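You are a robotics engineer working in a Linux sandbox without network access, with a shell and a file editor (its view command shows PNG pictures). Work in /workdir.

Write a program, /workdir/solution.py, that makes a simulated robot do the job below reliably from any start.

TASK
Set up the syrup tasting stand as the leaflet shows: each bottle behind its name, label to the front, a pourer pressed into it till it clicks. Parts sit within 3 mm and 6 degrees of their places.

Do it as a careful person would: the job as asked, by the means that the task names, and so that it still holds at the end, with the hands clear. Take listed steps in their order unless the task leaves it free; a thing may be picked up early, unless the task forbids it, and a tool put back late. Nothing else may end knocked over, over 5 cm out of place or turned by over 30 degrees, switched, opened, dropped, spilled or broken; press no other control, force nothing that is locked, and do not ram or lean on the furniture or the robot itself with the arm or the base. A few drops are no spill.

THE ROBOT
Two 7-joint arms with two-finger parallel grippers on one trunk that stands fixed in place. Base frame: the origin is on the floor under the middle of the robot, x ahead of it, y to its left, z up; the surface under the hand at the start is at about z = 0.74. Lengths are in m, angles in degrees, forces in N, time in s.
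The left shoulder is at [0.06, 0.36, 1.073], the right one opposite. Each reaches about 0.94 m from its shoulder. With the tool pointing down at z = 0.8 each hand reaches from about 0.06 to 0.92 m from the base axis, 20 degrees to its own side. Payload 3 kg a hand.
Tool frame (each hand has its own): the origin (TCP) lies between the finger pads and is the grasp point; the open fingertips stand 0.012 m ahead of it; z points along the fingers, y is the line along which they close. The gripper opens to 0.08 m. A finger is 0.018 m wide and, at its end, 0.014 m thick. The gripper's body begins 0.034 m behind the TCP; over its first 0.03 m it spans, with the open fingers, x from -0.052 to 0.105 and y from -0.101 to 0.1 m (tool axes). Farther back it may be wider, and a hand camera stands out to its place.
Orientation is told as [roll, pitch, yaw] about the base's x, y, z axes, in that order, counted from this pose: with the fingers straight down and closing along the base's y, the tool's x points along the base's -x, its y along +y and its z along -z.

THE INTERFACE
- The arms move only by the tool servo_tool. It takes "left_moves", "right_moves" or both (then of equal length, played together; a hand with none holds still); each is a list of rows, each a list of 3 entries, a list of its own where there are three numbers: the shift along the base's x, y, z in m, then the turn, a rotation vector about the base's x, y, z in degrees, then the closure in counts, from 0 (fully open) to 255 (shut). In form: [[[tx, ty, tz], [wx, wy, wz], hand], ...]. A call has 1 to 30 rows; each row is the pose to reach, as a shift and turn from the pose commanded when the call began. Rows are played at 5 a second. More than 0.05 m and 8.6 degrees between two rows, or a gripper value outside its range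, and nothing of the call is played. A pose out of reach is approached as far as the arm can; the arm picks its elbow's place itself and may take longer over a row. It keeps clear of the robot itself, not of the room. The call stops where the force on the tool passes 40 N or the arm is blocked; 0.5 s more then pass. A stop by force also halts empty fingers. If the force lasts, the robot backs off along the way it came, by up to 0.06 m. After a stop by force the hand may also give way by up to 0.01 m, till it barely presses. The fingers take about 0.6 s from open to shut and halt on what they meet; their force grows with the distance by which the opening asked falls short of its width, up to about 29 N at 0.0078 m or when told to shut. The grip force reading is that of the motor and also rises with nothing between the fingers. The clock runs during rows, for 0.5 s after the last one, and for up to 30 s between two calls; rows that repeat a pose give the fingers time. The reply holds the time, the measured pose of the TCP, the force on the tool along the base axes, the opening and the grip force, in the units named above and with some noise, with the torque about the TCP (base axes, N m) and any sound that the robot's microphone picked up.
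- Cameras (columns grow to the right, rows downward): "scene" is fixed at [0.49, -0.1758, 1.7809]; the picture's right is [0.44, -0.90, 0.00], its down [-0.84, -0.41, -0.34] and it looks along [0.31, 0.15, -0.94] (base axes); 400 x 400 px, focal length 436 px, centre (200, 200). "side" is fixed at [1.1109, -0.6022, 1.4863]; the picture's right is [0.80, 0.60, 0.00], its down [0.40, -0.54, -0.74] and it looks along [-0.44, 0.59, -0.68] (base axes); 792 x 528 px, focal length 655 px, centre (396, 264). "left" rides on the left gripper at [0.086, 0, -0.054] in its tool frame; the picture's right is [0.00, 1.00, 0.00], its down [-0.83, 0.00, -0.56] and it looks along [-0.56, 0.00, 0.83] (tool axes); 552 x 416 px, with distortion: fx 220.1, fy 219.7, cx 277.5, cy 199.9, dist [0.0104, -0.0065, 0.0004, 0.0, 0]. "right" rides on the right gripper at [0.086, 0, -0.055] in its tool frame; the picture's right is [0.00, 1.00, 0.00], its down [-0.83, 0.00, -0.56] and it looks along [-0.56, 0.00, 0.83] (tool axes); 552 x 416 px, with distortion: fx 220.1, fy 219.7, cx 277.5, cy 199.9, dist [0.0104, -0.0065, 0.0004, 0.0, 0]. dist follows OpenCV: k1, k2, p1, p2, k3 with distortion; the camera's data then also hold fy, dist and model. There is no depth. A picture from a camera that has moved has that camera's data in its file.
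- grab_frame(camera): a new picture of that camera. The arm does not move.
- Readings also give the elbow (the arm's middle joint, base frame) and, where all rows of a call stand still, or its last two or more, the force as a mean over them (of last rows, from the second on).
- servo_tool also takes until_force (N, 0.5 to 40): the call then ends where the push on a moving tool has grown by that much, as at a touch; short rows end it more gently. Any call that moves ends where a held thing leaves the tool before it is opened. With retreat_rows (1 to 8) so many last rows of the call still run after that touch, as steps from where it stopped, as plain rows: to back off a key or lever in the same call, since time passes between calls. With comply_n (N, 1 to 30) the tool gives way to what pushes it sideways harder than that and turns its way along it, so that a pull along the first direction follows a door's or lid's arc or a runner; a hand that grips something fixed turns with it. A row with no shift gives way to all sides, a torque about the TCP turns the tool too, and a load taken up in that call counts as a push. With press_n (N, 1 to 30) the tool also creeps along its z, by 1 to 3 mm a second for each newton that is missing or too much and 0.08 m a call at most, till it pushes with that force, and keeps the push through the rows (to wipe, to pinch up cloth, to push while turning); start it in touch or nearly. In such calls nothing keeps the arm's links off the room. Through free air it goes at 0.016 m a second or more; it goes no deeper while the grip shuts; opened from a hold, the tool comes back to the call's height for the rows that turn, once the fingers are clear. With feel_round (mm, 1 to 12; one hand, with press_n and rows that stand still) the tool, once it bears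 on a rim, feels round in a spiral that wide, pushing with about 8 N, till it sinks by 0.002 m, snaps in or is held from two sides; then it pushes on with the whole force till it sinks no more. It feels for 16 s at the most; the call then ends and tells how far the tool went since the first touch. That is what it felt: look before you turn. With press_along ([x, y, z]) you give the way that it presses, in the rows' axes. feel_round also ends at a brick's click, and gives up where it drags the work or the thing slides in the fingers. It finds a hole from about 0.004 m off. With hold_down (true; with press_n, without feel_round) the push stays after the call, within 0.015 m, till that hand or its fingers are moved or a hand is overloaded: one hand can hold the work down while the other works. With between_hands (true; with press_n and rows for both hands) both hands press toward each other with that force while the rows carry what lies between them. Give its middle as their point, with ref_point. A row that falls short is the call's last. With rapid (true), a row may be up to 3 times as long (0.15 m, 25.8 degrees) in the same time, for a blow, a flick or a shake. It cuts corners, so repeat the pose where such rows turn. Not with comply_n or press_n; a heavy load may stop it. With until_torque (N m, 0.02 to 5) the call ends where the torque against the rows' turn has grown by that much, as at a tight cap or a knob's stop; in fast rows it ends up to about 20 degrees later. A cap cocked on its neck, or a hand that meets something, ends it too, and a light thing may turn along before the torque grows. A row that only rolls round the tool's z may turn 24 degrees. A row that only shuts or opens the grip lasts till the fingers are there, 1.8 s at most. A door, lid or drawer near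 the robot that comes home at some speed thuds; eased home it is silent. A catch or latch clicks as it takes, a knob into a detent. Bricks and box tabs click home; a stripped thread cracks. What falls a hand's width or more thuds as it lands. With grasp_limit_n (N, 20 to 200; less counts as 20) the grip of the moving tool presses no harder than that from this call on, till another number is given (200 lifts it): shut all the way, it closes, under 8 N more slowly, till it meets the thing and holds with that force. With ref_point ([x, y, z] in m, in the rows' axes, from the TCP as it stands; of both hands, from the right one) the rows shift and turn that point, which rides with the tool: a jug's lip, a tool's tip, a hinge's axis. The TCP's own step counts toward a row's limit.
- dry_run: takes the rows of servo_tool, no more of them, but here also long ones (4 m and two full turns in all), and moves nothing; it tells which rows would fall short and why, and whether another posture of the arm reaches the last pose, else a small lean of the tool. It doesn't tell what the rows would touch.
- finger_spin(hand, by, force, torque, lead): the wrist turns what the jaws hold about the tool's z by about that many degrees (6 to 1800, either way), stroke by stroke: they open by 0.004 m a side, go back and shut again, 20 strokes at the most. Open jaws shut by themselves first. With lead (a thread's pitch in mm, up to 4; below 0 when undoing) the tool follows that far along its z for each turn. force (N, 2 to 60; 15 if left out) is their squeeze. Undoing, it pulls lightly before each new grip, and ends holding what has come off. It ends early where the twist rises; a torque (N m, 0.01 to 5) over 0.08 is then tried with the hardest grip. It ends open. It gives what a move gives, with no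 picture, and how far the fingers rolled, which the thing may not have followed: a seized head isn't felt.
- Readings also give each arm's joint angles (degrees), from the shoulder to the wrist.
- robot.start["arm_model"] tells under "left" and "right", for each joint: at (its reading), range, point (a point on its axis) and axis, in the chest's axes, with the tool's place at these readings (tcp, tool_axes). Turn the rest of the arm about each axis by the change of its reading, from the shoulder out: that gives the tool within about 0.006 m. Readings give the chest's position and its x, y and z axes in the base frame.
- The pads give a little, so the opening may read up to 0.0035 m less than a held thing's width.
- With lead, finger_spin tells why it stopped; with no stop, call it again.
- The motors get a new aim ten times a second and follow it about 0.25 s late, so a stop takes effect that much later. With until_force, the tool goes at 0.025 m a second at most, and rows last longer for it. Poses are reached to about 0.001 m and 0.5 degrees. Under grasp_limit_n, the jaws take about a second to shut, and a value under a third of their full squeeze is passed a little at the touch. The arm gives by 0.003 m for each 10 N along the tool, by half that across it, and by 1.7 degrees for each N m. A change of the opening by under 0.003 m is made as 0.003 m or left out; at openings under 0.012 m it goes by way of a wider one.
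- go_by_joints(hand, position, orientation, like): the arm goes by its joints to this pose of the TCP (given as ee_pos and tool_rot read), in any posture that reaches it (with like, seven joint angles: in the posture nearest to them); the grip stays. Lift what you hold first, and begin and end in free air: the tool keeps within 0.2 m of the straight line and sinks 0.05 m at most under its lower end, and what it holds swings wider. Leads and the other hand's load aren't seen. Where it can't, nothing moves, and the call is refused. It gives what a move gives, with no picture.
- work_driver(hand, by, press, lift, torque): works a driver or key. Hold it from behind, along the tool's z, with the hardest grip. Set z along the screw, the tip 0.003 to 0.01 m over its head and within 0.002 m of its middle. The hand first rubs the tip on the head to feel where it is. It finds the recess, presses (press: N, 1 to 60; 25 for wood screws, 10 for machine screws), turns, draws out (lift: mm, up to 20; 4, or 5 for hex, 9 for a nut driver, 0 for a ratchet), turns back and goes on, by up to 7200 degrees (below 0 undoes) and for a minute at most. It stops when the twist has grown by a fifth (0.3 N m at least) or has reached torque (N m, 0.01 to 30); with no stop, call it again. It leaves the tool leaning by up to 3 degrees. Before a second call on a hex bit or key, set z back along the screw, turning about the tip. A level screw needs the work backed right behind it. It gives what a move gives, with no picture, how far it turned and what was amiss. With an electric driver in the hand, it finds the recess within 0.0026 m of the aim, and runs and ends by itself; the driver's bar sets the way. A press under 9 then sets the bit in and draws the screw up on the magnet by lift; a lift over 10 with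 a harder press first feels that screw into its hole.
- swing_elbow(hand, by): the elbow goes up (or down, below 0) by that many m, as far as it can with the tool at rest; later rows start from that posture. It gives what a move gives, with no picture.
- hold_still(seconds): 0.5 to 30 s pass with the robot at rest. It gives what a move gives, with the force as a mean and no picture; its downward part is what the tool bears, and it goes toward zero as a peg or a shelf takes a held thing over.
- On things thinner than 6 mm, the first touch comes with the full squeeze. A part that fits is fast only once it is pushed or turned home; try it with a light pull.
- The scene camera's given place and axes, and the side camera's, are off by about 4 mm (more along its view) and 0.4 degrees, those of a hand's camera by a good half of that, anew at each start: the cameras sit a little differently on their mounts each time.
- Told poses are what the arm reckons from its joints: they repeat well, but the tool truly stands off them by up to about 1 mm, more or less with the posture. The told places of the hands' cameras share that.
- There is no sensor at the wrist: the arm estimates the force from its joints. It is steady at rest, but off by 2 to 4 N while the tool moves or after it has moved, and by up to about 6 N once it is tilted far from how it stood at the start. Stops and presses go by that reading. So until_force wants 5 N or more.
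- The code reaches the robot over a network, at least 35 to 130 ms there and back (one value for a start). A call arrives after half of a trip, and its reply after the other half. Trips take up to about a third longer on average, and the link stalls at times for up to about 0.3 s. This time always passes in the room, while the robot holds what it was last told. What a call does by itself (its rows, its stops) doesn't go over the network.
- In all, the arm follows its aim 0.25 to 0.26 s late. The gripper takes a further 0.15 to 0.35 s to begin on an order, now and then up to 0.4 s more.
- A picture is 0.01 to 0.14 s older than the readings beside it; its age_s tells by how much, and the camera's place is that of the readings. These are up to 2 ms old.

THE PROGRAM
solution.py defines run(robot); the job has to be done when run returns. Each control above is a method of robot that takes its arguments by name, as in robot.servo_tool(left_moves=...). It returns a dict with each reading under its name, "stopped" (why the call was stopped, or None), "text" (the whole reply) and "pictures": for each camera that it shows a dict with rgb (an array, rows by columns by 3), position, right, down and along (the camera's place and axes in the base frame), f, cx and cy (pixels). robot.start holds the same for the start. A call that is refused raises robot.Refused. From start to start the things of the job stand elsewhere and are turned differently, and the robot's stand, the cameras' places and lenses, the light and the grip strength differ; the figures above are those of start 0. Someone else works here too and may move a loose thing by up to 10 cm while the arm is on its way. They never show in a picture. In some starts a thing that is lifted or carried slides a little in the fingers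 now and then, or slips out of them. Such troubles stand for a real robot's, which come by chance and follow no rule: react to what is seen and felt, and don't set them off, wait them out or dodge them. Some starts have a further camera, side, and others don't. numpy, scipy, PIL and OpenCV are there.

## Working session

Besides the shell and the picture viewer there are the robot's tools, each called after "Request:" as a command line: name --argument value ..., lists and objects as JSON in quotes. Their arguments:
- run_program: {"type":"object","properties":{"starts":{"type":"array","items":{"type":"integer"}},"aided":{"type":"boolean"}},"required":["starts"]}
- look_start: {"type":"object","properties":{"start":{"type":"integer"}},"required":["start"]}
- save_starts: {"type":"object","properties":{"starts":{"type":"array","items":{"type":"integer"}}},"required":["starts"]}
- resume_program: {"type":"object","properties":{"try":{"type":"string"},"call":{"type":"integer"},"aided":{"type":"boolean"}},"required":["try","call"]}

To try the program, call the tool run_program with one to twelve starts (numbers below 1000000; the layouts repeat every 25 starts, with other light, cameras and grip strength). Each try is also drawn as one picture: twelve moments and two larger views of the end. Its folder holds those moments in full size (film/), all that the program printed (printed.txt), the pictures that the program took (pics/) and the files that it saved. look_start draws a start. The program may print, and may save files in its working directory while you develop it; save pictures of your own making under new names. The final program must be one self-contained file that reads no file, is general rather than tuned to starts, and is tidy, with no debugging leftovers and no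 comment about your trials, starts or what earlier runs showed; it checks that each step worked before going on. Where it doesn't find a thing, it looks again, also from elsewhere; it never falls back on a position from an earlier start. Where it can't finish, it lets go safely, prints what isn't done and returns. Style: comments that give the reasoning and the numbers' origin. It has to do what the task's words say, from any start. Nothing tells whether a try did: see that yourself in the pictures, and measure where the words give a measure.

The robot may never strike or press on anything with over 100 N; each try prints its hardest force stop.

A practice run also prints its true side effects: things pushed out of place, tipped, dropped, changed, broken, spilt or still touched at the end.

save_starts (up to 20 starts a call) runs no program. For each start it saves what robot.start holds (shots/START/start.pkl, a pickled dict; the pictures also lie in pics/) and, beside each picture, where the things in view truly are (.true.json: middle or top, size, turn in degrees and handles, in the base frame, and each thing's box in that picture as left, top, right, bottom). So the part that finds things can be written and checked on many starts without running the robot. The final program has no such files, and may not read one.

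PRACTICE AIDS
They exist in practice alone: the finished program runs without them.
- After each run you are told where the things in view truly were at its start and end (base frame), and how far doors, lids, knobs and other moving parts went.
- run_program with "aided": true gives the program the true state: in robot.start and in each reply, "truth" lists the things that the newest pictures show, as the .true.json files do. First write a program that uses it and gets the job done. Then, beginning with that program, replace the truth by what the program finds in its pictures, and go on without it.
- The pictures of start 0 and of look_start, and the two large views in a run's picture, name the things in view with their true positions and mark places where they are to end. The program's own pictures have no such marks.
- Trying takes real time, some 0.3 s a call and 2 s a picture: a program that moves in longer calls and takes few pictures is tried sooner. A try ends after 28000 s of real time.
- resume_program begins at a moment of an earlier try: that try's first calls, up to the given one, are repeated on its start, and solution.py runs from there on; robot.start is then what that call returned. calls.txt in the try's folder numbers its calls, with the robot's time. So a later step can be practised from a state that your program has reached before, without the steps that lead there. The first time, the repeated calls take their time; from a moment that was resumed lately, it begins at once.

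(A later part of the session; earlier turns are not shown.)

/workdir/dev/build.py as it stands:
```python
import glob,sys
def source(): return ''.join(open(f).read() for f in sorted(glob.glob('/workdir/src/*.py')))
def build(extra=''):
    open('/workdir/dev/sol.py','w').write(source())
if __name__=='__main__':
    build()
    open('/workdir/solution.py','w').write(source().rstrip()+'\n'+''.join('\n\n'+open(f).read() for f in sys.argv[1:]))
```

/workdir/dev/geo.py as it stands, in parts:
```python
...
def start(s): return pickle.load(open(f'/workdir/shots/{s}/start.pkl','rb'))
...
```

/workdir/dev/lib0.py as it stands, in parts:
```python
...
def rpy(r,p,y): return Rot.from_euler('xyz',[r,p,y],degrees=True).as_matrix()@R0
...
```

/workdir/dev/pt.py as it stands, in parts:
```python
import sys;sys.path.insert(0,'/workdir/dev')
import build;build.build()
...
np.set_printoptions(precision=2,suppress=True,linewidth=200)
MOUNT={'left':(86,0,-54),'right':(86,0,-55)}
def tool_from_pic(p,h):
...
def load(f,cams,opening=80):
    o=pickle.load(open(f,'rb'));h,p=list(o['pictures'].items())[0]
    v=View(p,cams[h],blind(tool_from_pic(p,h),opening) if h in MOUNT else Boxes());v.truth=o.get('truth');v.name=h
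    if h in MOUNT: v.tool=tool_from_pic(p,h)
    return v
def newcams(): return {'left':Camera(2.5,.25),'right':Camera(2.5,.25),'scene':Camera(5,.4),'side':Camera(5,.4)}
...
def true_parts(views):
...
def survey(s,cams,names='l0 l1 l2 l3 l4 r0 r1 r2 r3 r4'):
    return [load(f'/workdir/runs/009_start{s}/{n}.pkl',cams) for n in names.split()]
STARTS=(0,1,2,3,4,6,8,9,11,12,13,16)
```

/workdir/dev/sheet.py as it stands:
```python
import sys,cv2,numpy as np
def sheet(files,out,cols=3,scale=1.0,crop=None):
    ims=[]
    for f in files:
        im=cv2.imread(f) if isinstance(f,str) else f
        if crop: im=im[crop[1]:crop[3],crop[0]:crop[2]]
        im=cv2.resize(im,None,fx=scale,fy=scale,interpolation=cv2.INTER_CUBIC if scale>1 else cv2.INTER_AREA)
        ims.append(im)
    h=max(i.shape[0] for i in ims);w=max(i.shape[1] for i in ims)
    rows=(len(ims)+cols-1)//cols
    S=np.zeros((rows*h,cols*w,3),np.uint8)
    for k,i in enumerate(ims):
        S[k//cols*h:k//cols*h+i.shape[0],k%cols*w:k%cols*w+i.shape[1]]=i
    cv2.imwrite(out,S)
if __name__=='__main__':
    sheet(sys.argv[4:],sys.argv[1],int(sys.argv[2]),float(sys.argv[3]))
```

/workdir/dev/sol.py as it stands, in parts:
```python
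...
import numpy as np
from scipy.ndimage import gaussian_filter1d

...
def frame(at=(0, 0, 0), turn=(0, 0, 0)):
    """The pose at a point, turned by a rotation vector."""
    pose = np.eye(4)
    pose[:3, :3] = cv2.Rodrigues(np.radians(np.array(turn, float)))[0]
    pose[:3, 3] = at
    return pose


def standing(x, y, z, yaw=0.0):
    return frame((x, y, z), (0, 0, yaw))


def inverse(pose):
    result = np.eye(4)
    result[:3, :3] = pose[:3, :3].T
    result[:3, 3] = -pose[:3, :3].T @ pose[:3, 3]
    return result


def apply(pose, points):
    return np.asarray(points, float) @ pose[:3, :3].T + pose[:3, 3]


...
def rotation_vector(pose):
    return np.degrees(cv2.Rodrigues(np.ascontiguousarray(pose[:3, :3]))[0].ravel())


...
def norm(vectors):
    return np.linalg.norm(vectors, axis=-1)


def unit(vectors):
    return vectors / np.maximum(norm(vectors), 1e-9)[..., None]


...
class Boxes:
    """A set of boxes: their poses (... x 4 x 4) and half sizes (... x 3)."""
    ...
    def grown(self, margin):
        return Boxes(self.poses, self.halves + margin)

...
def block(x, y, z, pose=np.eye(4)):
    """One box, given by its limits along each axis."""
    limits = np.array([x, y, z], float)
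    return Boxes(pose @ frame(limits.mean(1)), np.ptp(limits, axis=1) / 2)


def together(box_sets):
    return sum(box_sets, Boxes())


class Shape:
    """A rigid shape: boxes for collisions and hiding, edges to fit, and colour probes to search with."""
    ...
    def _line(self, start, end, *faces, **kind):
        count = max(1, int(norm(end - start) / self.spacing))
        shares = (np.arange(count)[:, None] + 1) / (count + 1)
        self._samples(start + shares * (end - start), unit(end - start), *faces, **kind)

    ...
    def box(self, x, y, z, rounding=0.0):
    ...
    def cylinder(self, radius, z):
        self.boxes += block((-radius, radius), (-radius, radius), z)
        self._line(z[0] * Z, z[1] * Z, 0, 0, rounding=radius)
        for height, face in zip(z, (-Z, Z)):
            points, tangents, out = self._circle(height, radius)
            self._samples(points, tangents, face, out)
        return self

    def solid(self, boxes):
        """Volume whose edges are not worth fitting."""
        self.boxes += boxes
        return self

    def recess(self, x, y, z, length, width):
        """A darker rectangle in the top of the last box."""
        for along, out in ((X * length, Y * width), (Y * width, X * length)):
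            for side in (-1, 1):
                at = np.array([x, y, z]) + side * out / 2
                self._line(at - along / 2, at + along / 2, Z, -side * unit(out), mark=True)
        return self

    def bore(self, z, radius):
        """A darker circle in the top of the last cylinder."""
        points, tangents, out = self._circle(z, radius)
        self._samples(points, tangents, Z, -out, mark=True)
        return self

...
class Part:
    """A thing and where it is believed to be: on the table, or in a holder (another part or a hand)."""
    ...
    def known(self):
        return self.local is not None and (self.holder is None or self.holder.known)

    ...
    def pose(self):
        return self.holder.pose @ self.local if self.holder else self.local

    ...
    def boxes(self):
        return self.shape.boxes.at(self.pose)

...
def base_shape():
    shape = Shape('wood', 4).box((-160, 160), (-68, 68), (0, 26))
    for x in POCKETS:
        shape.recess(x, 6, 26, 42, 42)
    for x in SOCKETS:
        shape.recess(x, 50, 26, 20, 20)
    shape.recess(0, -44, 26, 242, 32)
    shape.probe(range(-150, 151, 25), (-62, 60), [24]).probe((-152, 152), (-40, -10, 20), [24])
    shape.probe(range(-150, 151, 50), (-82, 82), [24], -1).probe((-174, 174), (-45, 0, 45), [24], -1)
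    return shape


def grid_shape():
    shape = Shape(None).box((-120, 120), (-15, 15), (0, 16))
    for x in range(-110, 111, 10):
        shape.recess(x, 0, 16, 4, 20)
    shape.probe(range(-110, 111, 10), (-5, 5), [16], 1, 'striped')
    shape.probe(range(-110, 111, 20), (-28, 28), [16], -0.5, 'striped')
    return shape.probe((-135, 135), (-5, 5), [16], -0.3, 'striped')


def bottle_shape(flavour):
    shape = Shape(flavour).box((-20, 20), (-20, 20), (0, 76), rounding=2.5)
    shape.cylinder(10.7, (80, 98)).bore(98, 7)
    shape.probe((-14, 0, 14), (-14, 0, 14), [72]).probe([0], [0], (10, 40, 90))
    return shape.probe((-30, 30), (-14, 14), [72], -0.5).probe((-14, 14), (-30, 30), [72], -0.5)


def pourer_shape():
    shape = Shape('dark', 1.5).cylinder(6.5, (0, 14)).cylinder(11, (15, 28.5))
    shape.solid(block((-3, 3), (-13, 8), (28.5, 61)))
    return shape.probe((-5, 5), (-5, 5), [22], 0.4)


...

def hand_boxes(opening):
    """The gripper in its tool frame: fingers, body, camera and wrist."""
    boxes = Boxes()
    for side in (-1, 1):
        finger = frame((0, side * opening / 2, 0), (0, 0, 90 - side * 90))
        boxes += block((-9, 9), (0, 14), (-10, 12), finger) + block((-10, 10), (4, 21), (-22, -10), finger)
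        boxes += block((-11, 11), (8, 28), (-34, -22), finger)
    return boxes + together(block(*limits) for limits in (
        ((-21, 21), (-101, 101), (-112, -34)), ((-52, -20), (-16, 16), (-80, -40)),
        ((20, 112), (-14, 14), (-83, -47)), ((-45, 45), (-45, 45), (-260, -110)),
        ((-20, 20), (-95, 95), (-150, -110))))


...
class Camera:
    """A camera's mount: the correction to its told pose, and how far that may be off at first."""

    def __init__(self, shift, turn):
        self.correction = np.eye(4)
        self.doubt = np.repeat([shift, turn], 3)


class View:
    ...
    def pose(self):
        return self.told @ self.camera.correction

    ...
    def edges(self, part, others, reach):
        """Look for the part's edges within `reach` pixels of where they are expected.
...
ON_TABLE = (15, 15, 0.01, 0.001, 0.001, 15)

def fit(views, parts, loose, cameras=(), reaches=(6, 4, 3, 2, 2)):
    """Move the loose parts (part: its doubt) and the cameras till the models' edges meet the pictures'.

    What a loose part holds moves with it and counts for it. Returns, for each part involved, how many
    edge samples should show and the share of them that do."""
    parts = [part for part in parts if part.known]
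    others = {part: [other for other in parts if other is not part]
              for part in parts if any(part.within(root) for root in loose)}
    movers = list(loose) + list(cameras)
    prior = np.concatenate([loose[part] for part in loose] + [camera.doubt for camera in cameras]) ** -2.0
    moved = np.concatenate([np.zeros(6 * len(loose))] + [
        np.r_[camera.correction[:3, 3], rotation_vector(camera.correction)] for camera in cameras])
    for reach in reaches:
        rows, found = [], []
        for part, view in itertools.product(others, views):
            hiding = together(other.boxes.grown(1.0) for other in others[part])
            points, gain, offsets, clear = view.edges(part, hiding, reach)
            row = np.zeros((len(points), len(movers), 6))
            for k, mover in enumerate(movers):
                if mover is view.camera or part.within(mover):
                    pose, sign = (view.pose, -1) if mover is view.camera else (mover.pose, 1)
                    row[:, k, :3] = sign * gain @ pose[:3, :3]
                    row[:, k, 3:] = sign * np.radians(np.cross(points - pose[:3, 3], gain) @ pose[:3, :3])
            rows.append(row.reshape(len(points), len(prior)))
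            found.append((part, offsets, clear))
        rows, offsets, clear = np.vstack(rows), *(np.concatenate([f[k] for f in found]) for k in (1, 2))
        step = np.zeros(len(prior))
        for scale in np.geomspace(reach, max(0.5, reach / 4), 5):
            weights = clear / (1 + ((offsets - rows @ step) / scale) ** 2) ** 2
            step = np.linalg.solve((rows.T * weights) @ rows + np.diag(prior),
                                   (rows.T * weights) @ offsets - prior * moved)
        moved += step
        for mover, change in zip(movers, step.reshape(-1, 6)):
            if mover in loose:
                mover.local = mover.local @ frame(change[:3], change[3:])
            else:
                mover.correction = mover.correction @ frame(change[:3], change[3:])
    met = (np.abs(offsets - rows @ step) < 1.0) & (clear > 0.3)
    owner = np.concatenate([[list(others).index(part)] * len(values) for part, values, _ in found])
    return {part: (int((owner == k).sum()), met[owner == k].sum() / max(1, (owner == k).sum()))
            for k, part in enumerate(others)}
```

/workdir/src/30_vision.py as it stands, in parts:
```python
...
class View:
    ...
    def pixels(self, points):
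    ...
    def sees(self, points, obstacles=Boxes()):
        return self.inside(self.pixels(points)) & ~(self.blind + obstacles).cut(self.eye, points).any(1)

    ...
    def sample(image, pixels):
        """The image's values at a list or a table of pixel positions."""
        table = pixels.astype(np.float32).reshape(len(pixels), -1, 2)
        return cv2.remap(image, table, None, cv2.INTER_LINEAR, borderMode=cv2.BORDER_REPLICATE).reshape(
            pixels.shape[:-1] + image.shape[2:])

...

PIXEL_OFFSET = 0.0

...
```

View /workdir/v/a.png

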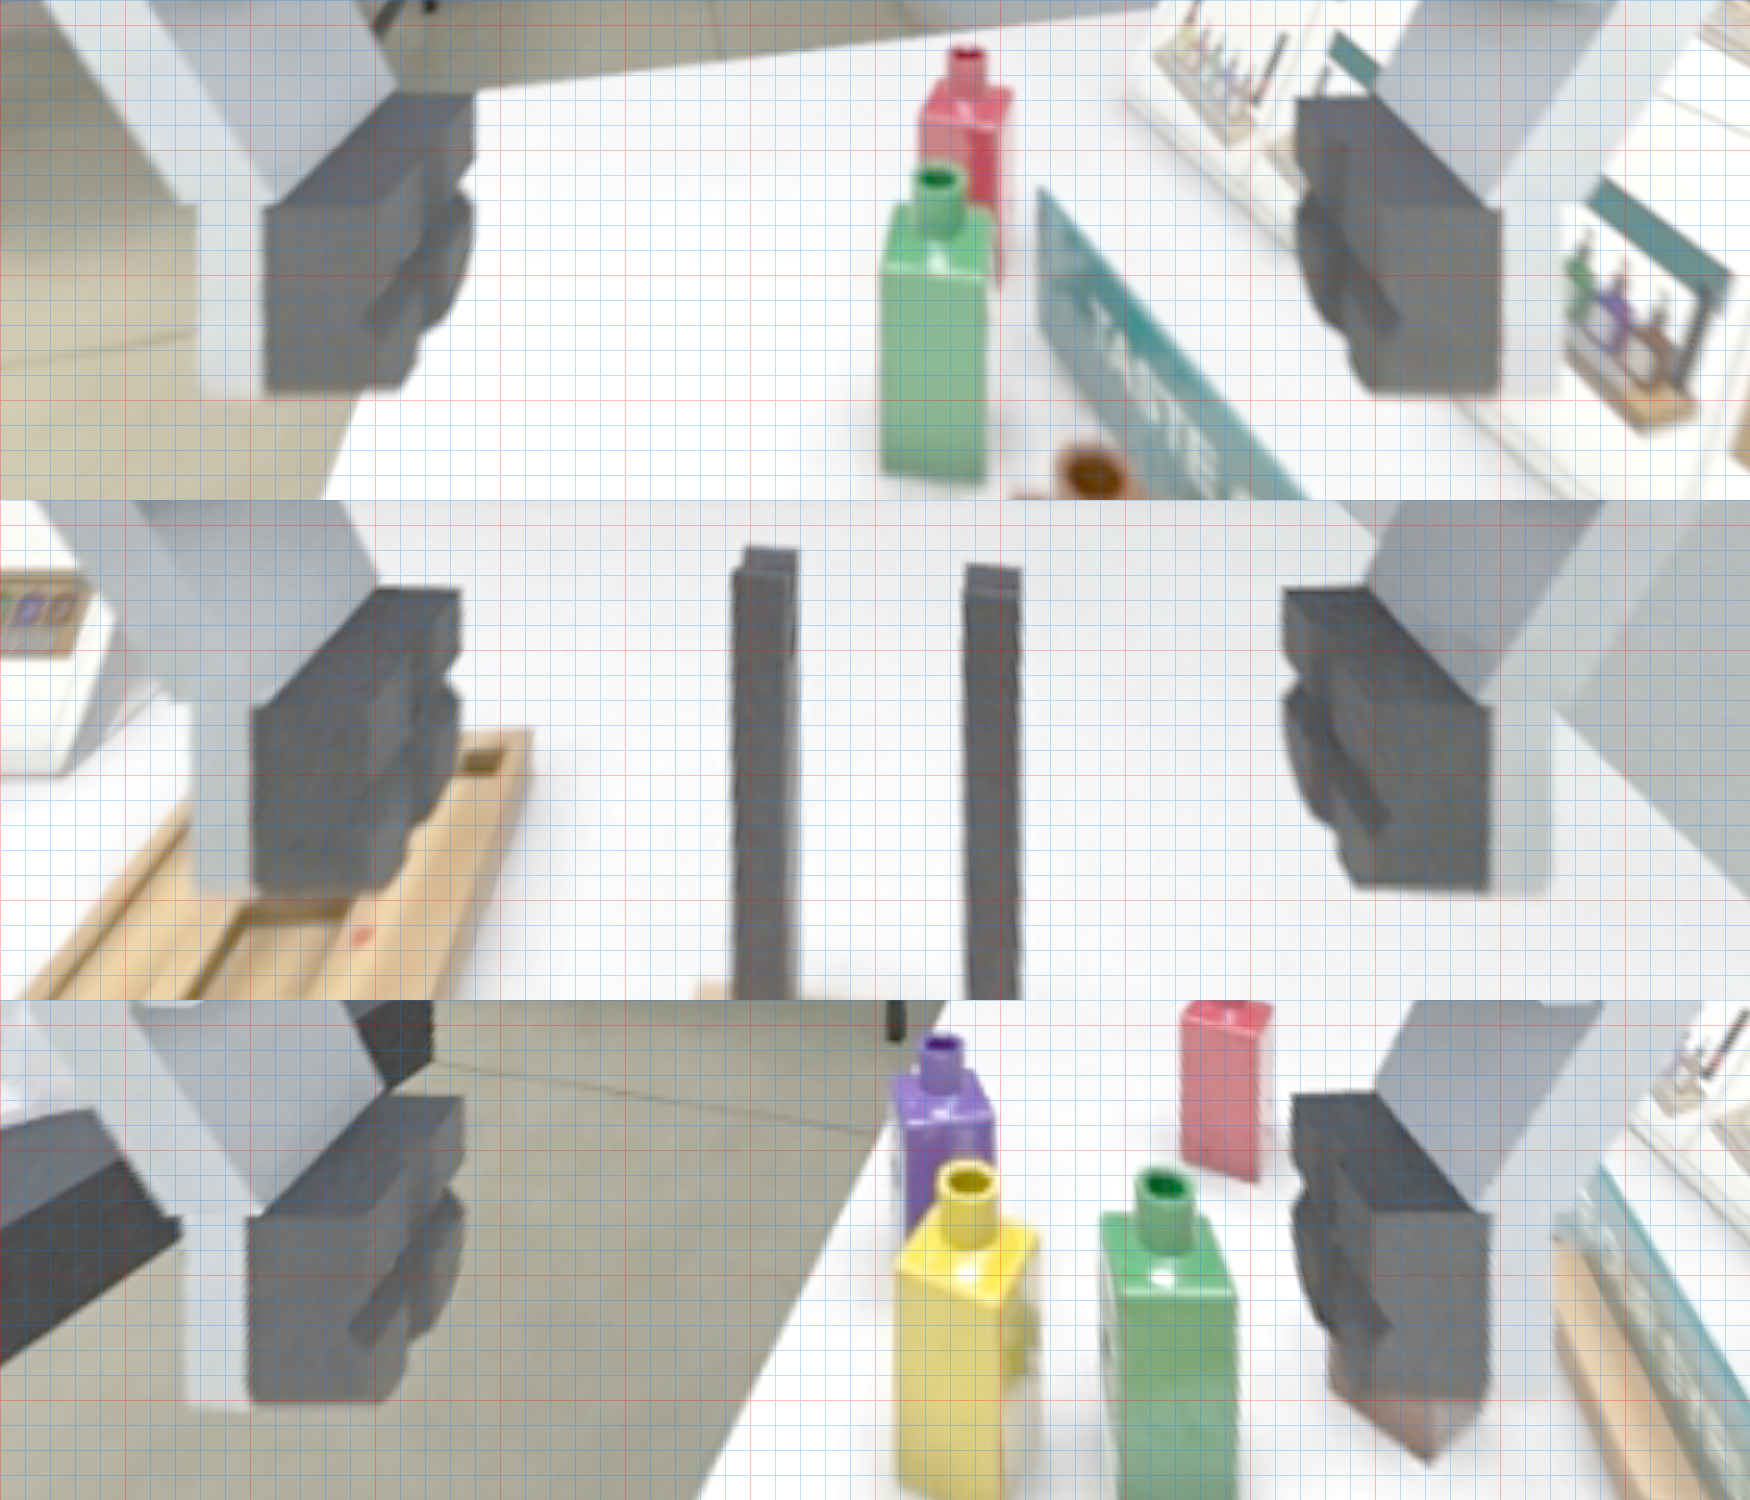

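```bash
cd /workdir; cat > /tmp/t3.py <<'E'
import sys;sys.path.insert(0,'/workdir/dev')
from pt import *
from collections import defaultdict
def group(p,L):
    n=p.name.split()[-1];x,y,z=np.abs(L[0]),L[1],L[2]
    if n=='base':
        if z<.1: return 'base bottom'
        if z<25.9: return 'base vertical'
        if x>159.9: return 'base top end'
        if abs(y)>67.9: return 'base top '+('front' if y<0 else 'back')
        if y<-25: return 'trough '+('end' if x>120.9 else 'front' if y<-44 else 'back')
        if y>35: return 'socket '+('y0' if abs(y-40)<.1 else 'y1' if abs(y-60)<.1 else 'x out' if x>140 else 'x in')
        return 'pocket '+('front' if y<-14.9 else 'back' if y>26.9 else 'side')
    if n=='grid':
        if z<.1: return 'grid bottom'
        if z<15.9: return 'grid vertical'
        if x>119.9 or abs(y)>14.9: return 'grid top'
        return 'slot '+('end' if abs(y)>9.9 else 'side')
    if n=='bottle':
        r=np.hypot(x,y)
        if r<8: return 'bore'
        if r<12: return 'neck '+('top' if z>97.9 else 'foot' if z<80.1 else 'side')
        return 'body '+('bottom' if z<2.6 else 'top' if z>73.4 else 'side')
    if n=='pourer':
        if np.hypot(x,y)<8: return 'plug'
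        return 'collar '+('top' if z>28.4 else 'foot' if z<15.1 else 'side')
    h=p.shape.boxes.halves[0,2]*2
    return p.name+(' bottom' if z<.1 else ' top' if z>h-.1 else ' side')
G=defaultdict(list);UV=[]
for s in STARTS:
    cams=newcams();V=survey(s,cams);P=true_parts(V)
    fit(V,P,{p:ON_TABLE for p in P},[cams['left'],cams['right']])
    # free every view
    for v in V:
        v.told=v.pose;v.camera=Camera(1,.2)
    fit(V,P,{p:ON_TABLE for p in P},[v.camera for v in V],(2,2))
    C=np.array([np.r_[v.camera.correction[:3,3],rotation_vector(v.camera.correction)] for v in V])
    print(s,'view rms',C.std(0),'mean err',np.mean([p.pose[:2,3]-p.true[:2,3] for p in P],0),[np.r_[cams[h].correction[:3,3],rotation_vector(cams[h].correction)] for h in('left','right')])
    for v in V:
        for p in P:
            pts,g,off,cl=v.edges(p,together(o.boxes.grown(1) for o in P if o is not p),2)
            L=apply(inverse(p.pose),pts)
            for l,gg,o,c in zip(L,g,off,cl):
                if c>.3: G[group(p,l)].append((o,o/norm(gg),norm(gg),s))
for k in sorted(G):
    a=np.array(G[k]);near=a[:,2]>np.median(a[:,2])
    print(f'{k:22s} n {len(a):6d} px {np.median(a[:,0]):5.2f} mad {1.48*np.median(np.abs(a[:,0]-np.median(a[:,0]))):.2f}  mm near {np.median(a[near,1]):5.2f} far {np.median(a[~near,1]):5.2f}  gain {np.median(a[near,2]):.2f} {np.median(a[~near,2]):.2f}')
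E
python3 /tmp/t3.py
```

```text
0 view rms [0.54 0.31 0.48 0.08 0.09 0.06] mean err [ 0.08 -0.7 ] [array([-1.69,  1.13,  0.69, -0.12,  0.3 ,  0.03]), array([ 0.46, -4.18,  0.27,  0.05,  0.07,  0.14])]
1 view rms [0.3  0.29 0.31 0.14 0.07 0.07] mean err [0.7  0.08] [array([-0.72,  1.39, -0.22, -0.13, -0.23, -0.09]), array([-3.33,  0.29, -4.97,  0.14,  0.13,  0.07])]
2 view rms [0.58 0.41 0.68 0.11 0.09 0.07] mean err [ 0.53 -0.93] [array([ 1.38, -0.21,  2.19, -0.01,  0.21,  0.21]), array([ 2.8 , -0.04,  1.07,  0.01,  0.09,  0.02])]
3 view rms [0.25 0.47 0.21 0.09 0.04 0.08] mean err [ 0.25 -0.13] [array([ 1.62, -0.68,  1.92,  0.04,  0.25, -0.18]), array([ 0.11,  1.74, -1.95, -0.22,  0.24, -0.02])]
4 view rms [0.42 0.28 0.69 0.06 0.08 0.04] mean err [ 0.58 -0.07] [array([-0.4 , -0.96, -3.48,  0.11,  0.32, -0.09]), array([-1.02, -0.37,  3.78,  0.15,  0.04, -0.23])]
6 view rms [0.57 0.65 0.73 0.08 0.06 0.06] mean err [ 0.31 -0.23] [array([ 4.12,  0.63,  3.61, -0.2 ,  0.07, -0.24]), array([-1.09,  0.58, -3.59, -0.11, -0.15, -0.08])]
8 view rms [0.59 0.25 0.45 0.05 0.08 0.06] mean err [0.31 0.17] [array([-0.18,  0.23, -1.29,  0.13, -0.04, -0.18]), array([ 2.83, -0.63, -4.07, -0.02, -0.19, -0.07])]
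9 view rms [0.54 0.44 0.54 0.09 0.06 0.07] mean err [0.68 0.15] [array([ 1.23, -0.47, -2.03, -0.23,  0.5 ,  0.03]), array([ 0.43, -0.35,  8.32, -0.25, -0.03,  0.1 ])]
11 view rms [0.46 0.43 0.42 0.05 0.06 0.05] mean err [ 0.75 -0.6 ] [array([-1.16, -1.38, -2.43, -0.23,  0.01,  0.09]), array([-1.14,  0.28, -2.39, -0.3 ,  0.26, -0.42])]
12 view rms [0.38 0.63 0.6  0.08 0.04 0.06] mean err [-0.08 -0.15] [array([-2.6 ,  2.48, -6.21,  0.01, -0.15, -0.02]), array([-0.51, -1.02,  0.39, -0.29, -0.05, -0.1 ])]
13 view rms [0.39 0.61 0.5  0.11 0.08 0.08] mean err [0.51 0.4 ] [array([-1.3 ,  0.05, -4.84, -0.05, -0.2 ,  0.03]), array([-0.81, -2.73, -2.1 ,  0.04,  0.08, -0.09])]
16 view rms [0.73 0.45 0.39 0.09 0.08 0.05] mean err [ 0.72 -0.11] [array([-0.86,  0.2 , -1.3 ,  0.06,  0.05,  0.04]), array([ 0.68,  1.23,  6.97, -0.03, -0.01, -0.24])]
base bottom            n   6211 px  0.60 mad 0.39  mm near  0.86 far  1.18  gain 0.70 0.50
base top back          n   5233 px -0.04 mad 0.15  mm near -0.12 far  0.04  gain 0.72 0.53
base top end           n   3436 px -0.11 mad 0.22  mm near -0.16 far -0.21  gain 0.74 0.47
base top front         n   3807 px -0.06 mad 0.22  mm near -0.12 far -0.04  gain 0.77 0.54
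base vertical          n    870 px  0.08 mad 0.21  mm near  0.21 far  0.03  gain 0.77 0.46
body bottom            n   6058 px  0.22 mad 0.24  mm near  0.35 far  0.43  gain 0.65 0.50
body side              n  11638 px  0.23 mad 0.24  mm near  0.37 far  0.38  gain 0.77 0.52
body top               n   5739 px  0.10 mad 0.21  mm near  0.08 far  0.21  gain 0.91 0.60
bore                   n   5080 px -0.07 mad 0.52  mm near -0.13 far  0.01  gain 0.94 0.65
collar foot            n   4066 px  0.31 mad 0.23  mm near  0.36 far  0.59  gain 0.76 0.55
collar side            n   4359 px  0.19 mad 0.21  mm near  0.16 far  0.48  gain 0.78 0.53
collar top             n   2139 px  0.59 mad 0.32  mm near  0.62 far  1.24  gain 0.77 0.56
grid bottom            n   8455 px  0.08 mad 0.45  mm near  0.09 far  0.18  gain 0.83 0.53
grid top               n  12124 px  0.46 mad 0.78  mm near  0.89 far  0.53  gain 0.90 0.63
grid vertical          n    975 px  0.19 mad 0.41  mm near  0.28 far  0.30  gain 0.88 0.54
neck foot              n    477 px  0.35 mad 0.58  mm near  0.60 far  0.07  gain 0.82 0.64
neck side              n   2273 px  0.38 mad 0.42  mm near  0.49 far  0.73  gain 0.74 0.54
neck top               n   3582 px  0.49 mad 0.52  mm near  0.32 far  1.06  gain 0.87 0.64
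pocket back            n   4979 px  0.11 mad 0.37  mm near  0.08 far  0.31  gain 0.71 0.54
pocket front           n   4799 px -0.07 mad 0.46  mm near -0.26 far  0.08  gain 0.73 0.55
pocket side            n   9721 px  0.07 mad 0.38  mm near -0.04 far  0.29  gain 0.75 0.51
post block bottom      n   1010 px  0.06 mad 0.14  mm near  0.14 far  0.07  gain 0.60 0.53
post block side        n    246 px  0.09 mad 0.14  mm near  0.15 far  0.20  gain 0.62 0.52
post block top         n    527 px  0.09 mad 0.14  mm near  0.10 far  0.22  gain 0.66 0.54
pourer block bottom    n   5353 px  0.00 mad 0.18  mm near -0.03 far  0.05  gain 0.76 0.50
pourer block side      n    962 px -0.02 mad 0.17  mm near -0.10 far  0.04  gain 0.76 0.49
pourer block top       n   4198 px -0.02 mad 0.17  mm near -0.03 far -0.04  gain 0.68 0.51
sign post bottom       n      7 px  1.44 mad 0.31  mm near  2.26 far  1.35  gain 0.64 0.55
sign post side         n  10828 px  0.14 mad 0.19  mm near  0.18 far  0.25  gain 0.75 0.58
sign post top          n    628 px -0.08 mad 0.43  mm near -0.10 far -0.03  gain 0.93 0.82
sign rest bottom       n   3788 px  0.03 mad 0.14  mm near  0.00 far  0.12  gain 0.60 0.49
sign rest side         n    523 px -0.07 mad 0.20  mm near -0.06 far -0.23  gain 0.61 0.48
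sign rest top          n    544 px  0.02 mad 0.31  mm near  0.01 far  0.09  gain 0.69 0.49
slot end               n   4524 px  0.01 mad 0.33  mm near  0.05 far -0.02  gain 0.89 0.62
slot side              n  34310 px  0.01 mad 0.16  mm near  0.09 far -0.11  gain 0.89 0.65
socket x in            n    901 px  0.29 mad 0.31  mm near  0.37 far  0.58  gain 0.73 0.50
socket x out           n    853 px  0.25 mad 0.29  mm near  0.37 far  0.47  gain 0.74 0.49
socket y0              n    872 px  0.14 mad 0.31  mm near  0.18 far  0.31  gain 0.69 0.50
socket y1              n    875 px  0.26 mad 0.34  mm near  0.42 far  0.38  gain 0.70 0.51
tasting sign bottom    n   3190 px  0.00 mad 0.40  mm near  0.05 far -0.07  gain 0.63 0.49
tasting sign side      n   2152 px  0.05 mad 0.20  mm near  0.03 far  0.17  gain 0.74 0.52
tasting sign top       n   5184 px  0.04 mad 0.13  mm near  0.03 far  0.10  gain 0.73 0.56
trough back            n   5291 px -0.95 mad 0.55  mm near -1.62 far -1.29  gain 0.74 0.55
trough end             n   1308 px -0.23 mad 0.41  mm near -0.48 far -0.25  gain 0.79 0.51
trough front           n   4372 px  0.00 mad 0.50  mm near -0.02 far  0.06  gain 0.79 0.58
```

```bash
cd /workdir; python3 - <<'E'
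import re
def sub(f,a,b):
    s=open(f).read();assert a in s,a;open(f,'w').write(s.replace(a,b))
g='src/10_geometry.py';h='src/20_shapes.py';v='src/30_vision.py'
sub(g,'''    def recess(self, x, y, z, length, width):''','''    def mark(self, start, end, face, darker):
        """An edge drawn on a face, with the direction of its darker side."""
        self._line(np.array(start, float), np.array(end, float), face, darker, mark=True)
        return self

    def recess(self, x, y, z, length, width):''')
sub(g,"self._line(at - along / 2, at + along / 2, Z, -side * unit(out), mark=True)","self.mark(at - along / 2, at + along / 2, Z, -side * unit(out))")
sub(h,"(-68, 68), (0, 26))","(-68, 68), (1.5, 26))")
sub(h,"shape.recess(x, 50, 26, 20, 20)","shape.recess(x, 50, 26, 19.3, 19.3)")
sub(h,"shape.recess(0, -44, 26, 242, 32)","shape.recess(0, -43.3, 26, 242.8, 33.5)")
sub(h,"(-15, 15), (0, 16))","(-15, 15), (0, 16), rounding=1.5)")
sub(h,"box((-20, 20), (-20, 20), (0, 76), rounding=2.5)","box((-19.9, 19.9), (-19.9, 19.9), (0, 76), rounding=3)")
sub(h,"shape.cylinder(10.7, (80, 98)).bore(98, 7)","shape.cylinder(10.3, (80, 98)).bore(98, 7)")
sub(h,"cylinder(11, (15, 28.5))","cylinder(10.8, (15.3, 27.8))")
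sub(h,'''def hand_boxes(''','''def pads_shape():
    """The edges of the open fingers' black pads, in the tool frame."""
    shape = Shape(None, 0.25).solid(block((0, 0), (0, 0), (0, 0)))
    for side in (-1, 1):
        shape.mark((9, side * 49.4, -4), (9, side * 49.4, 8), X, -side * Y)
        shape.mark((9, side * 41, 9.5), (9, side * 48, 9.5), X, -Z)
        shape.mark((-9, side * 40.5, -5.5), (-9, side * 45, -5.5), X, Z)
    return shape


def hand_boxes(''')
sub(v,'''    """A camera's mount: the correction to its told pose, and how far that may be off at first."""''','''    """A camera's mount: the correction to its told pose, and how well that is known."""''')
sub(v,"self.doubt = np.repeat([shift, turn], 3)","self.information = np.diag(np.repeat([shift, turn], 3) ** -2.0)")
sub(v,'''    prior = np.concatenate([loose[part] for part in loose] + [camera.doubt for camera in cameras]) ** -2.0
    moved = np.concatenate([np.zeros(6 * len(loose))] + [
        np.r_[camera.correction[:3, 3], rotation_vector(camera.correction)] for camera in cameras])
''','''    prior = block_diag(*(np.diag(np.power(doubt, -2.0)) for doubt in loose.values()),
                       *(camera.information for camera in cameras))
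    moved = np.zeros(len(prior))
''')
sub(v,'''            weights = clear / (1 + ((offsets - rows @ step) / scale) ** 2) ** 2
            step = np.linalg.solve((rows.T * weights) @ rows + np.diag(prior),
                                   (rows.T * weights) @ offsets - prior * moved)
''','''            weighted = rows.T * (clear / (noise * (1 + ((offsets - rows @ step) / scale) ** 2)) ** 2)
            information = weighted @ rows + prior
            step = np.linalg.solve(information, weighted @ offsets - prior @ moved)
''')
sub(v,"    met = (np.abs","    for k, camera in enumerate(cameras, len(loose)):\n        camera.information = np.linalg.inv(np.linalg.inv(information)[6 * k:6 * k + 6, 6 * k:6 * k + 6])\n    met = (np.abs")
sub(v,"reaches=(6, 4, 3, 2, 2)):","reaches=(6, 4, 3, 2, 2), noise=1.0):")
sub(g,"from scipy.ndimage","from scipy.linalg import block_diag\nfrom scipy.ndimage")
E
cat > /tmp/t4.py <<'E'
import sys;sys.path.insert(0,'/workdir/dev')
from pt import *
import sol
sol.PIXEL_OFFSET=float(sys.argv[1])
A=[]
for s in STARTS:
    cams=newcams();V=survey(s,cams);P=true_parts(V)
    fit(V,P,{p:ON_TABLE for p in P},[cams['left'],cams['right']],noise=3)
    for h,vs in(('left',V[:5]),('right',V[5:])):
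        R=[]
        for v in vs:
            v.blind=Boxes();p=Part('pads',pads_shape(),v.tool)
            pts,g,off,cl=v.edges(p,Boxes(),5);L=apply(inverse(v.tool),pts)
            mm=off/norm(g);r=[]
            for side in(-1,1):
                for m in (abs(abs(L[:,1])-49.4)<.01,L[:,2]>9.4,L[:,0]<0):
                    k=m&(L[:,1]*side>0)&(cl>.5);r.append(np.median(mm[k]) if k.sum()>3 else np.nan)
            R.append(r)
        A.append(np.nanmedian(R,0))
A=np.array(A);print(A.mean(0),A.std(0));print('left',A[::2].mean(0),'right',A[1::2].mean(0))
print('centre y',((A[:,0]-A[:,3])/2).std(),'scale',((A[:,0]+A[:,3])/2).std(),'z',((A[:,1]+A[:,4])/2).std(),'roll',((A[:,1]-A[:,4])/2).std())
E
python3 /tmp/t4.py 0 & python3 /tmp/t4.py 0.5 > /tmp/o2; wait; cat /tmp/o2
```

```text
[ 0.   -0.36  0.55 -0.42 -0.34  0.58] [0.32 0.43 0.47 0.36 0.48 0.42]
left [-0.01 -0.2   0.46 -0.3  -0.06  0.4 ] right [ 0.01 -0.53  0.65 -0.54 -0.62  0.76]
centre y 0.31121002821709337 scale 0.14457536744635033 z 0.4482302223090159 roll 0.08601611684791448
[-0.38 -0.63  0.85 -0.15 -0.61  0.86] [0.3  0.44 0.48 0.36 0.5  0.45]
left [-0.38 -0.47  0.75 -0.02 -0.32  0.68] right [-0.39 -0.79  0.96 -0.28 -0.9   1.05]
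centre y 0.29760939239990003 scale 0.1533021557735829 z 0.4625434831755441 roll 0.08829944202099008
```

```bash
cd /workdir; cat > /tmp/t5.py <<'E'
import sys;sys.path.insert(0,'/workdir/dev')
from pt import *
from lib0 import rpy
for h in('left','right'):
    A=[]
    for s in STARTS:
        for i in range(5):
            o=pickle.load(open(f'runs/009_start{s}/{h[0]}{i}.pkl','rb'));p=o['pictures'][h];r=o['reading']
            R=rpy(*r[h+'_tool_rot']);A.append(np.r_[1000*(p['position']-r[h+'_ee_pos'])@R,1000*p['along']@R,1000*p['right']@R,p['f'],p['cx'],p['cy']])
    print(np.mean(A,0),np.std(A,0))
E
python3 /tmp/t5.py
```

```text
[  85.49    0.03  -54.3  -562.29    0.03  826.94    0.37 1000.      0.23  220.1   277.5   199.9 ] [0.4  0.4  0.23 0.95 1.12 0.65 0.9  0.03 1.04 0.   0.   0.  ]
[  85.58    0.02  -55.54 -562.47    0.12  826.83    0.17 1000.01   -0.05  220.1   277.5   199.9 ] [0.31 0.28 0.28 0.87 1.06 0.6  0.91 0.04 1.12 0.   0.   0.  ]
```

```bash
cd /workdir; cat > /tmp/t5.py <<'E'
import sys;sys.path.insert(0,'/workdir/dev')
from pt import *
from lib0 import rpy
for h in('left','right'):
    A=[]
    for s in range(25):
            r=pickle.load(open(f'shots/{s}/start.pkl','rb'));p=r['pictures'][h]
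            R=rpy(*r[h+'_tool_rot']);A.append(np.r_[1000*(p['position']-r[h+'_ee_pos'])@R,1000*p['along']@R,1000*p['right']@R,p['f'],p['cx'],p['cy']])
    print(np.mean(A,0),np.std(A,0))
print(r.keys());print(r['arm_model']['left'])
E
python3 /tmp/t5.py
```

```text
[  85.51   -0.04  -54.28 -562.5     0.    826.8     0.18 1000.      0.1   220.1   277.5   199.9 ] [0.41 0.39 0.19 0.89 1.11 0.6  0.94 0.   1.03 0.   0.   0.  ]
[  85.59    0.12  -55.52 -562.71    0.07  826.66    0.24 1000.      0.08  220.1   277.5   199.9 ] [0.27 0.25 0.19 0.97 1.16 0.65 0.73 0.   1.13 0.   0.   0.  ]
dict_keys(['stopped', 'text', 'clock', 'left_ee_pos', 'left_tool_rot', 'left_force', 'left_ft_torque', 'left_grip_width', 'left_grasp_force', 'left_joint angles', 'left_elbow', 'right_ee_pos', 'right_tool_rot', 'right_force', 'right_ft_torque', 'right_grip_width', 'right_grasp_force', 'right_joint angles', 'right_elbow', 'chest position', 'chest axes', 'pictures', 'arm_model'])
{'at': [6.58, -6.94, 5.98, 137.66, 0.91, 49.22, 11.8], 'range': [[-164.0, 164.0], [-99.0, 99.0], [-164.0, 164.0], [6.0, 174.0], [-164.0, 164.0], [-33.0, 179.0], [-209.0, 119.0]], 'point': [[0.06, 0.36, 0.0], [0.06, 0.36, 0.0], [0.0221, 0.3644, 0.3137], [0.102, 0.3465, 0.3236], [0.439, 0.2741, 0.1354], [0.439, 0.2741, 0.1354], [0.5252, 0.2559, 0.0285]], 'axis': [[0.0, 0.0, -1.0], [0.1147, 0.9934, 0.0], [0.1201, -0.0139, -0.9927], [0.2168, 0.9761, 0.0126], [-0.7413, 0.1562, 0.6528], [0.2066, 0.9784, 0.0005], [-0.0006, -0.0004, 1.0]], 'slides': [False, False, False, False, False, False, False], 'tcp': [0.5253, 0.256, -0.0715], 'tool_axes': [[-1.0, 0.0021, -0.0006], [0.0021, 1.0, 0.0004], [0.0006, 0.0004, -1.0]]}
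```

```bash
cd /workdir; cat > /tmp/t5.py <<'E'
import sys;sys.path.insert(0,'/workdir/dev')
from pt import *
from lib0 import rpy
cmd=[([.62,.30,1.02],0),([.66,.48,1.0],-75),([.66,.03,1.0],75),([.66,.03,1.0],-15),([.66,.03,1.0],-105)]
h='left'
for s in STARTS[:4]:
        r=pickle.load(open(f'shots/{s}/start.pkl','rb'));p=r['pictures'][h];R=rpy(*r[h+'_tool_rot']);print(s,np.r_[1000*(p['position']-r[h+'_ee_pos'])@R,1000*p['along']@R,1000*p['right']@R],r['chest position'],r['chest axes'][0])
        for i in range(5):
            o=pickle.load(open(f'runs/009_start{s}/{h[0]}{i}.pkl','rb'));p=o['pictures'][h];r=o['reading']
            R=rpy(*r[h+'_tool_rot']);print('  ',np.r_[1000*(p['position']-r[h+'_ee_pos'])@R,1000*p['along']@R,1000*p['right']@R],1000*(np.array(r[h+'_ee_pos'])-cmd[i][0]),r[h+'_tool_rot'],r['chest position'],r['chest axes'][0])
E
python3 /tmp/t5.py
```

```text
0 [  85.6     0.35  -54.2  -562.     -1.22  827.2    -0.15 1000.      1.3 ] [0.0, 0.0001, 1.0728] [1.0, -0.0004, 0.0]
   [  85.6     0.35  -54.9  -561.6    -0.52  827.4     0.45 1000.      0.8 ] [-0.2  0.  -0.4] [0.0, 0.0, -0.1] [0.0, 0.0001, 1.0728] [1.0, -0.0001, 0.0]
   [  85.7    -0.07  -54.5  -562.18   -1.38  827.07    1.08 1000.05    2.24] [0.  0.2 0.1] [0.1, -0.2, -75.2] [0.0, 0.0002, 1.0728] [1.0, 0.0001, 0.0]
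   [  85.19    0.3   -54.8  -560.38    0.42  828.25   -0.98 1000.03   -1.1 ] [-0.1 -0.2 -0.1] [0.0, 0.2, 75.2] [0.0, 0.0, 1.0728] [1.0, -0.0001, 0.0]
   [  85.85    0.32  -54.35 -561.04   -1.11  827.82    0.49  999.95    1.75] [ 0.2  0.3 -0.3] [0.1, 0.1, -15.2] [0.0, 0.0001, 1.0728] [1.0, 0.0, 0.0]
   [  86.14   -0.17  -54.25 -563.58   -0.42  825.98    0.42 1000.02    0.7 ] [0.2 0.6 0.2] [0.0, -0.1, -105.1] [0.0, 0.0001, 1.0728] [1.0, 0.0, 0.0]
1 [  84.8    -0.01  -53.8  -562.8     1.66  826.6     1.9  1000.     -0.75] [-0.0002, 0.0, 1.073] [1.0, 0.0, 0.0]
   [  85.      0.2   -54.6  -562.      2.46  827.11    1.7  1000.     -1.75] [ 0.2 -0.5 -0.6] [0.1, 0.0, 0.0] [-0.0002, 0.0, 1.073] [1.0, -0.0001, 0.0]
   [  85.55    0.35  -54.65 -560.58    1.43  828.08    1.74  999.97   -0.49] [ 0.2  0.4 -1.1] [-0.2, -0.1, -75.1] [-0.0002, 0.0001, 1.073] [1.0, 0.0001, 0.0]
   [  85.44   -0.37  -54.55 -562.5     1.75  826.69    1.67 1000.     -0.84] [ 0.3  0.1 -0.3] [-0.3, -0.1, 74.9] [-0.0001, 0.0, 1.073] [1.0, -0.0001, -0.0001]
   [  85.25    0.39  -54.1  -561.46    2.65  827.46    1.58  999.97   -2.11] [ 0.4  0.5 -0.2] [0.0, -0.2, -14.8] [-0.0002, 0.0, 1.073] [1.0, 0.0, 0.0]
   [  85.95    0.22  -54.05 -561.44    1.34  827.49    2.7   999.98    0.39] [ 0.1  0.4 -0.3] [0.2, -0.1, -105.0] [-0.0002, 0.0, 1.073] [1.0, 0.0, 0.0]
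2 [  85.1    -0.45  -54.5  -561.8    -1.52  827.2    -0.15 1000.      1.7 ] [0.0, 0.0002, 1.0728] [1.0, 0.0, 0.0]
   [  85.1   -0.3  -54.3 -561.5   -2.7  827.5   -1.8 1000.     2. ] [-0.7 -1.2  0.4] [0.0, 0.0, 0.0] [0.0, 0.0002, 1.0728] [1.0, -0.0001, 0.0]
   [  85.16    0.39  -54.55 -563.09   -0.23  826.39    0.19 1000.03    0.51] [-0.5 -0.9  0.1] [-0.2, -0.1, -75.0] [0.0, 0.0002, 1.0728] [1.0, 0.0001, 0.0]
   [  85.82   -0.51  -54.05 -560.83   -0.13  827.88   -1.13 1000.02   -0.65] [ 0.3  0.2 -0.1] [0.1, -0.1, 74.9] [0.0, 0.0002, 1.0728] [1.0, 0.0, 0.0]
   [  85.02   -0.14  -54.   -562.05   -2.17  827.11   -1.13 1000.03    1.95] [-0.1  0.2  0.1] [-0.1, 0.0, -15.1] [0.0, 0.0002, 1.0728] [1.0, 0.0, 0.0]
   [  85.37    0.53  -54.1  -564.4     0.29  825.53    0.21  999.97   -0.2 ] [0.1 0.  0.4] [0.0, 0.2, -105.1] [0.0, 0.0002, 1.0728] [1.0, 0.0, 0.0]
3 [  85.2    -0.3   -54.2  -560.9     0.76  827.9     0.19 1000.01   -0.8 ] [0.0, 0.0, 1.073] [1.0, -0.0004, 0.0]
   [  85.1     0.1   -54.5  -561.2     0.56  827.7     0.39 1000.     -0.4 ] [ 0.3 -0.1 -0.1] [0.0, 0.0, -0.2] [0.0, 0.0, 1.073] [1.0, 0.0, 0.0]
   [  85.14    0.31  -54.35 -561.62   -1.12  827.42   -0.01  999.97    1.45] [-0.2  0.3  0. ] [0.1, 0.1, -75.0] [0.0, 0.0, 1.073] [1.0, 0.0, 0.0]
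   [  85.3    -0.31  -54.05 -563.12   -0.18  826.36   -0.09 1000.      0.1 ] [-0.5 -0.2  0.1] [0.0, 0.3, 75.0] [0.0, -0.0001, 1.073] [1.0, -0.0001, 0.0001]
   [  85.2     0.11  -54.1  -560.94   -0.69  827.86   -0.02  999.99    0.85] [-0.3  0.2  0.5] [0.1, -0.2, -15.2] [0.0, 0.0, 1.073] [1.0, 0.0, 0.0]
   [  85.9     0.47  -54.   -562.42   -1.16  826.9     0.23 1000.02    1.59] [-0.1  0.   0.1] [0.2, 0.0, -105.0] [0.0, -0.0001, 1.073] [1.0, 0.0, 0.0]
```

```bash
cd /workdir; sed -i "s/MOUNT={'left':(86,0,-54),'right':(86,0,-55)}/MOUNT={'left':(85.5,0,-54.3),'right':(85.6,0,-55.5)}/; s/0\.8288/0.8268/g; s/0\.5596/0.5625/g" dev/pt.py; sed -i 's/^PIXEL_OFFSET = 0.0/PIXEL_OFFSET = 0.5/' src/30_vision.py; python3 /tmp/t4.py 0.5 &
cat > /tmp/t6.py <<'E'
import sys;sys.path.insert(0,'/workdir/dev')
from pt import *
from scipy.optimize import minimize
# leaflet plane by photo-consistency
def plane(q,u,w):
    T=standing(q[0],q[1],740,q[2])@frame(turn=(-q[3],0,0))
    return apply(T,np.stack([u,0*u,w],-1)),T
ims=[]
for s,g in((0,(975,285,-86,26)),(2,(930,250,-90,26)),(11,(980,260,-90,26)),(16,(930,250,-90,26)),(4,(1000,300,-90,26))):
    cams=newcams();V=survey(s,cams,'l0 l1 l2 l3 l4 r0 r1 r2 r3 r4 scene');P=true_parts(V)
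    fit(V,P,{p:ON_TABLE for p in P},[cams['left'],cams['right'],cams['scene']],noise=3)
    u,w=np.meshgrid(np.arange(-200,200,3.),np.arange(250,30,-3.))
    def stack(q,u,w,sg):
        pts,T=plane(q,u,w);out=[]
        for v in V:
            ok=v.sees(pts.reshape(-1,3)).reshape(u.shape)
            if (id(v),sg) not in cache: b=cv2.GaussianBlur(v.rgb,(0,0),sg);cache[id(v),sg]=b/cv2.GaussianBlur(v.rgb,(0,0),14)
            out.append(np.where(ok[...,None],v.sample(cache[id(v),sg],v.pixels(pts)),np.nan))
        return np.array(out)
    cache={}
    def cost(q,sg):
        S=stack([q[0],g[1],q[1],q[2]],u[::2,::2],w[::2,::2],sg)-1;n=(~np.isnan(S)).sum(0);S=np.nan_to_num(S)
        return -((S.sum(0)**2-(S**2).sum(0))/np.maximum(n-1,1)).sum()/(S**2).sum()
    best=min((cost((x,y,24),3),x,y) for x in range(860,1090,20) for y in(-105,-90,-75))
    r=minimize(cost,[best[1],best[2],24],args=(2,),method='Nelder-Mead',options=dict(initial_simplex=np.array([best[1],best[2],24])+np.vstack([np.zeros(3),np.diag([8,5,4])]),xatol=.3,fatol=1e-3))
    print(s,r.x,r.fun)
    u,w=np.meshgrid(np.arange(-300,300,1.),np.arange(360,-20,-1.))
    import warnings;warnings.simplefilter('ignore')
    im=np.nan_to_num(np.nanmedian(stack([r.x[0],g[1],r.x[1],r.x[2]],u,w,.5),0))
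    im=np.clip(im[...,::-1]*190,0,255).astype(np.uint8);ov=im.copy()
    for k in range(0,600,20):
        cv2.line(ov,(k,0),(k,999),(0,0,255) if k%100==0 else(255,128,0));cv2.line(ov,(0,k),(999,k),(0,0,255) if k%100==60 else(255,128,0))
    ims.append(cv2.addWeighted(im,.75,ov,.25,0))
sheet(ims,'/workdir/v/a.png',3)
E
python3 /tmp/t6.py; wait
```

```text
[-0.03  0.3   0.05  0.21  0.32  0.03] [0.3  0.43 0.47 0.37 0.47 0.47]
left [-0.01  0.41 -0.09  0.36  0.56 -0.16] right [-0.06  0.19  0.2   0.05  0.08  0.23]
centre y 0.29603957811049847 scale 0.16404178038237743 z 0.44006403868297295 roll 0.08856287532776047
0 [931.34 -85.96  31.82] -0.8563996127745451
2 [ 944.93 -101.9    30.66] -0.848455622236049
11 [1012.5  -101.8    31.24] -0.7958530746668715
16 [962.15 -81.16  31.14] -0.8118267108393034
4 [999.7  -88.72  29.79] -0.7673666976504517
```

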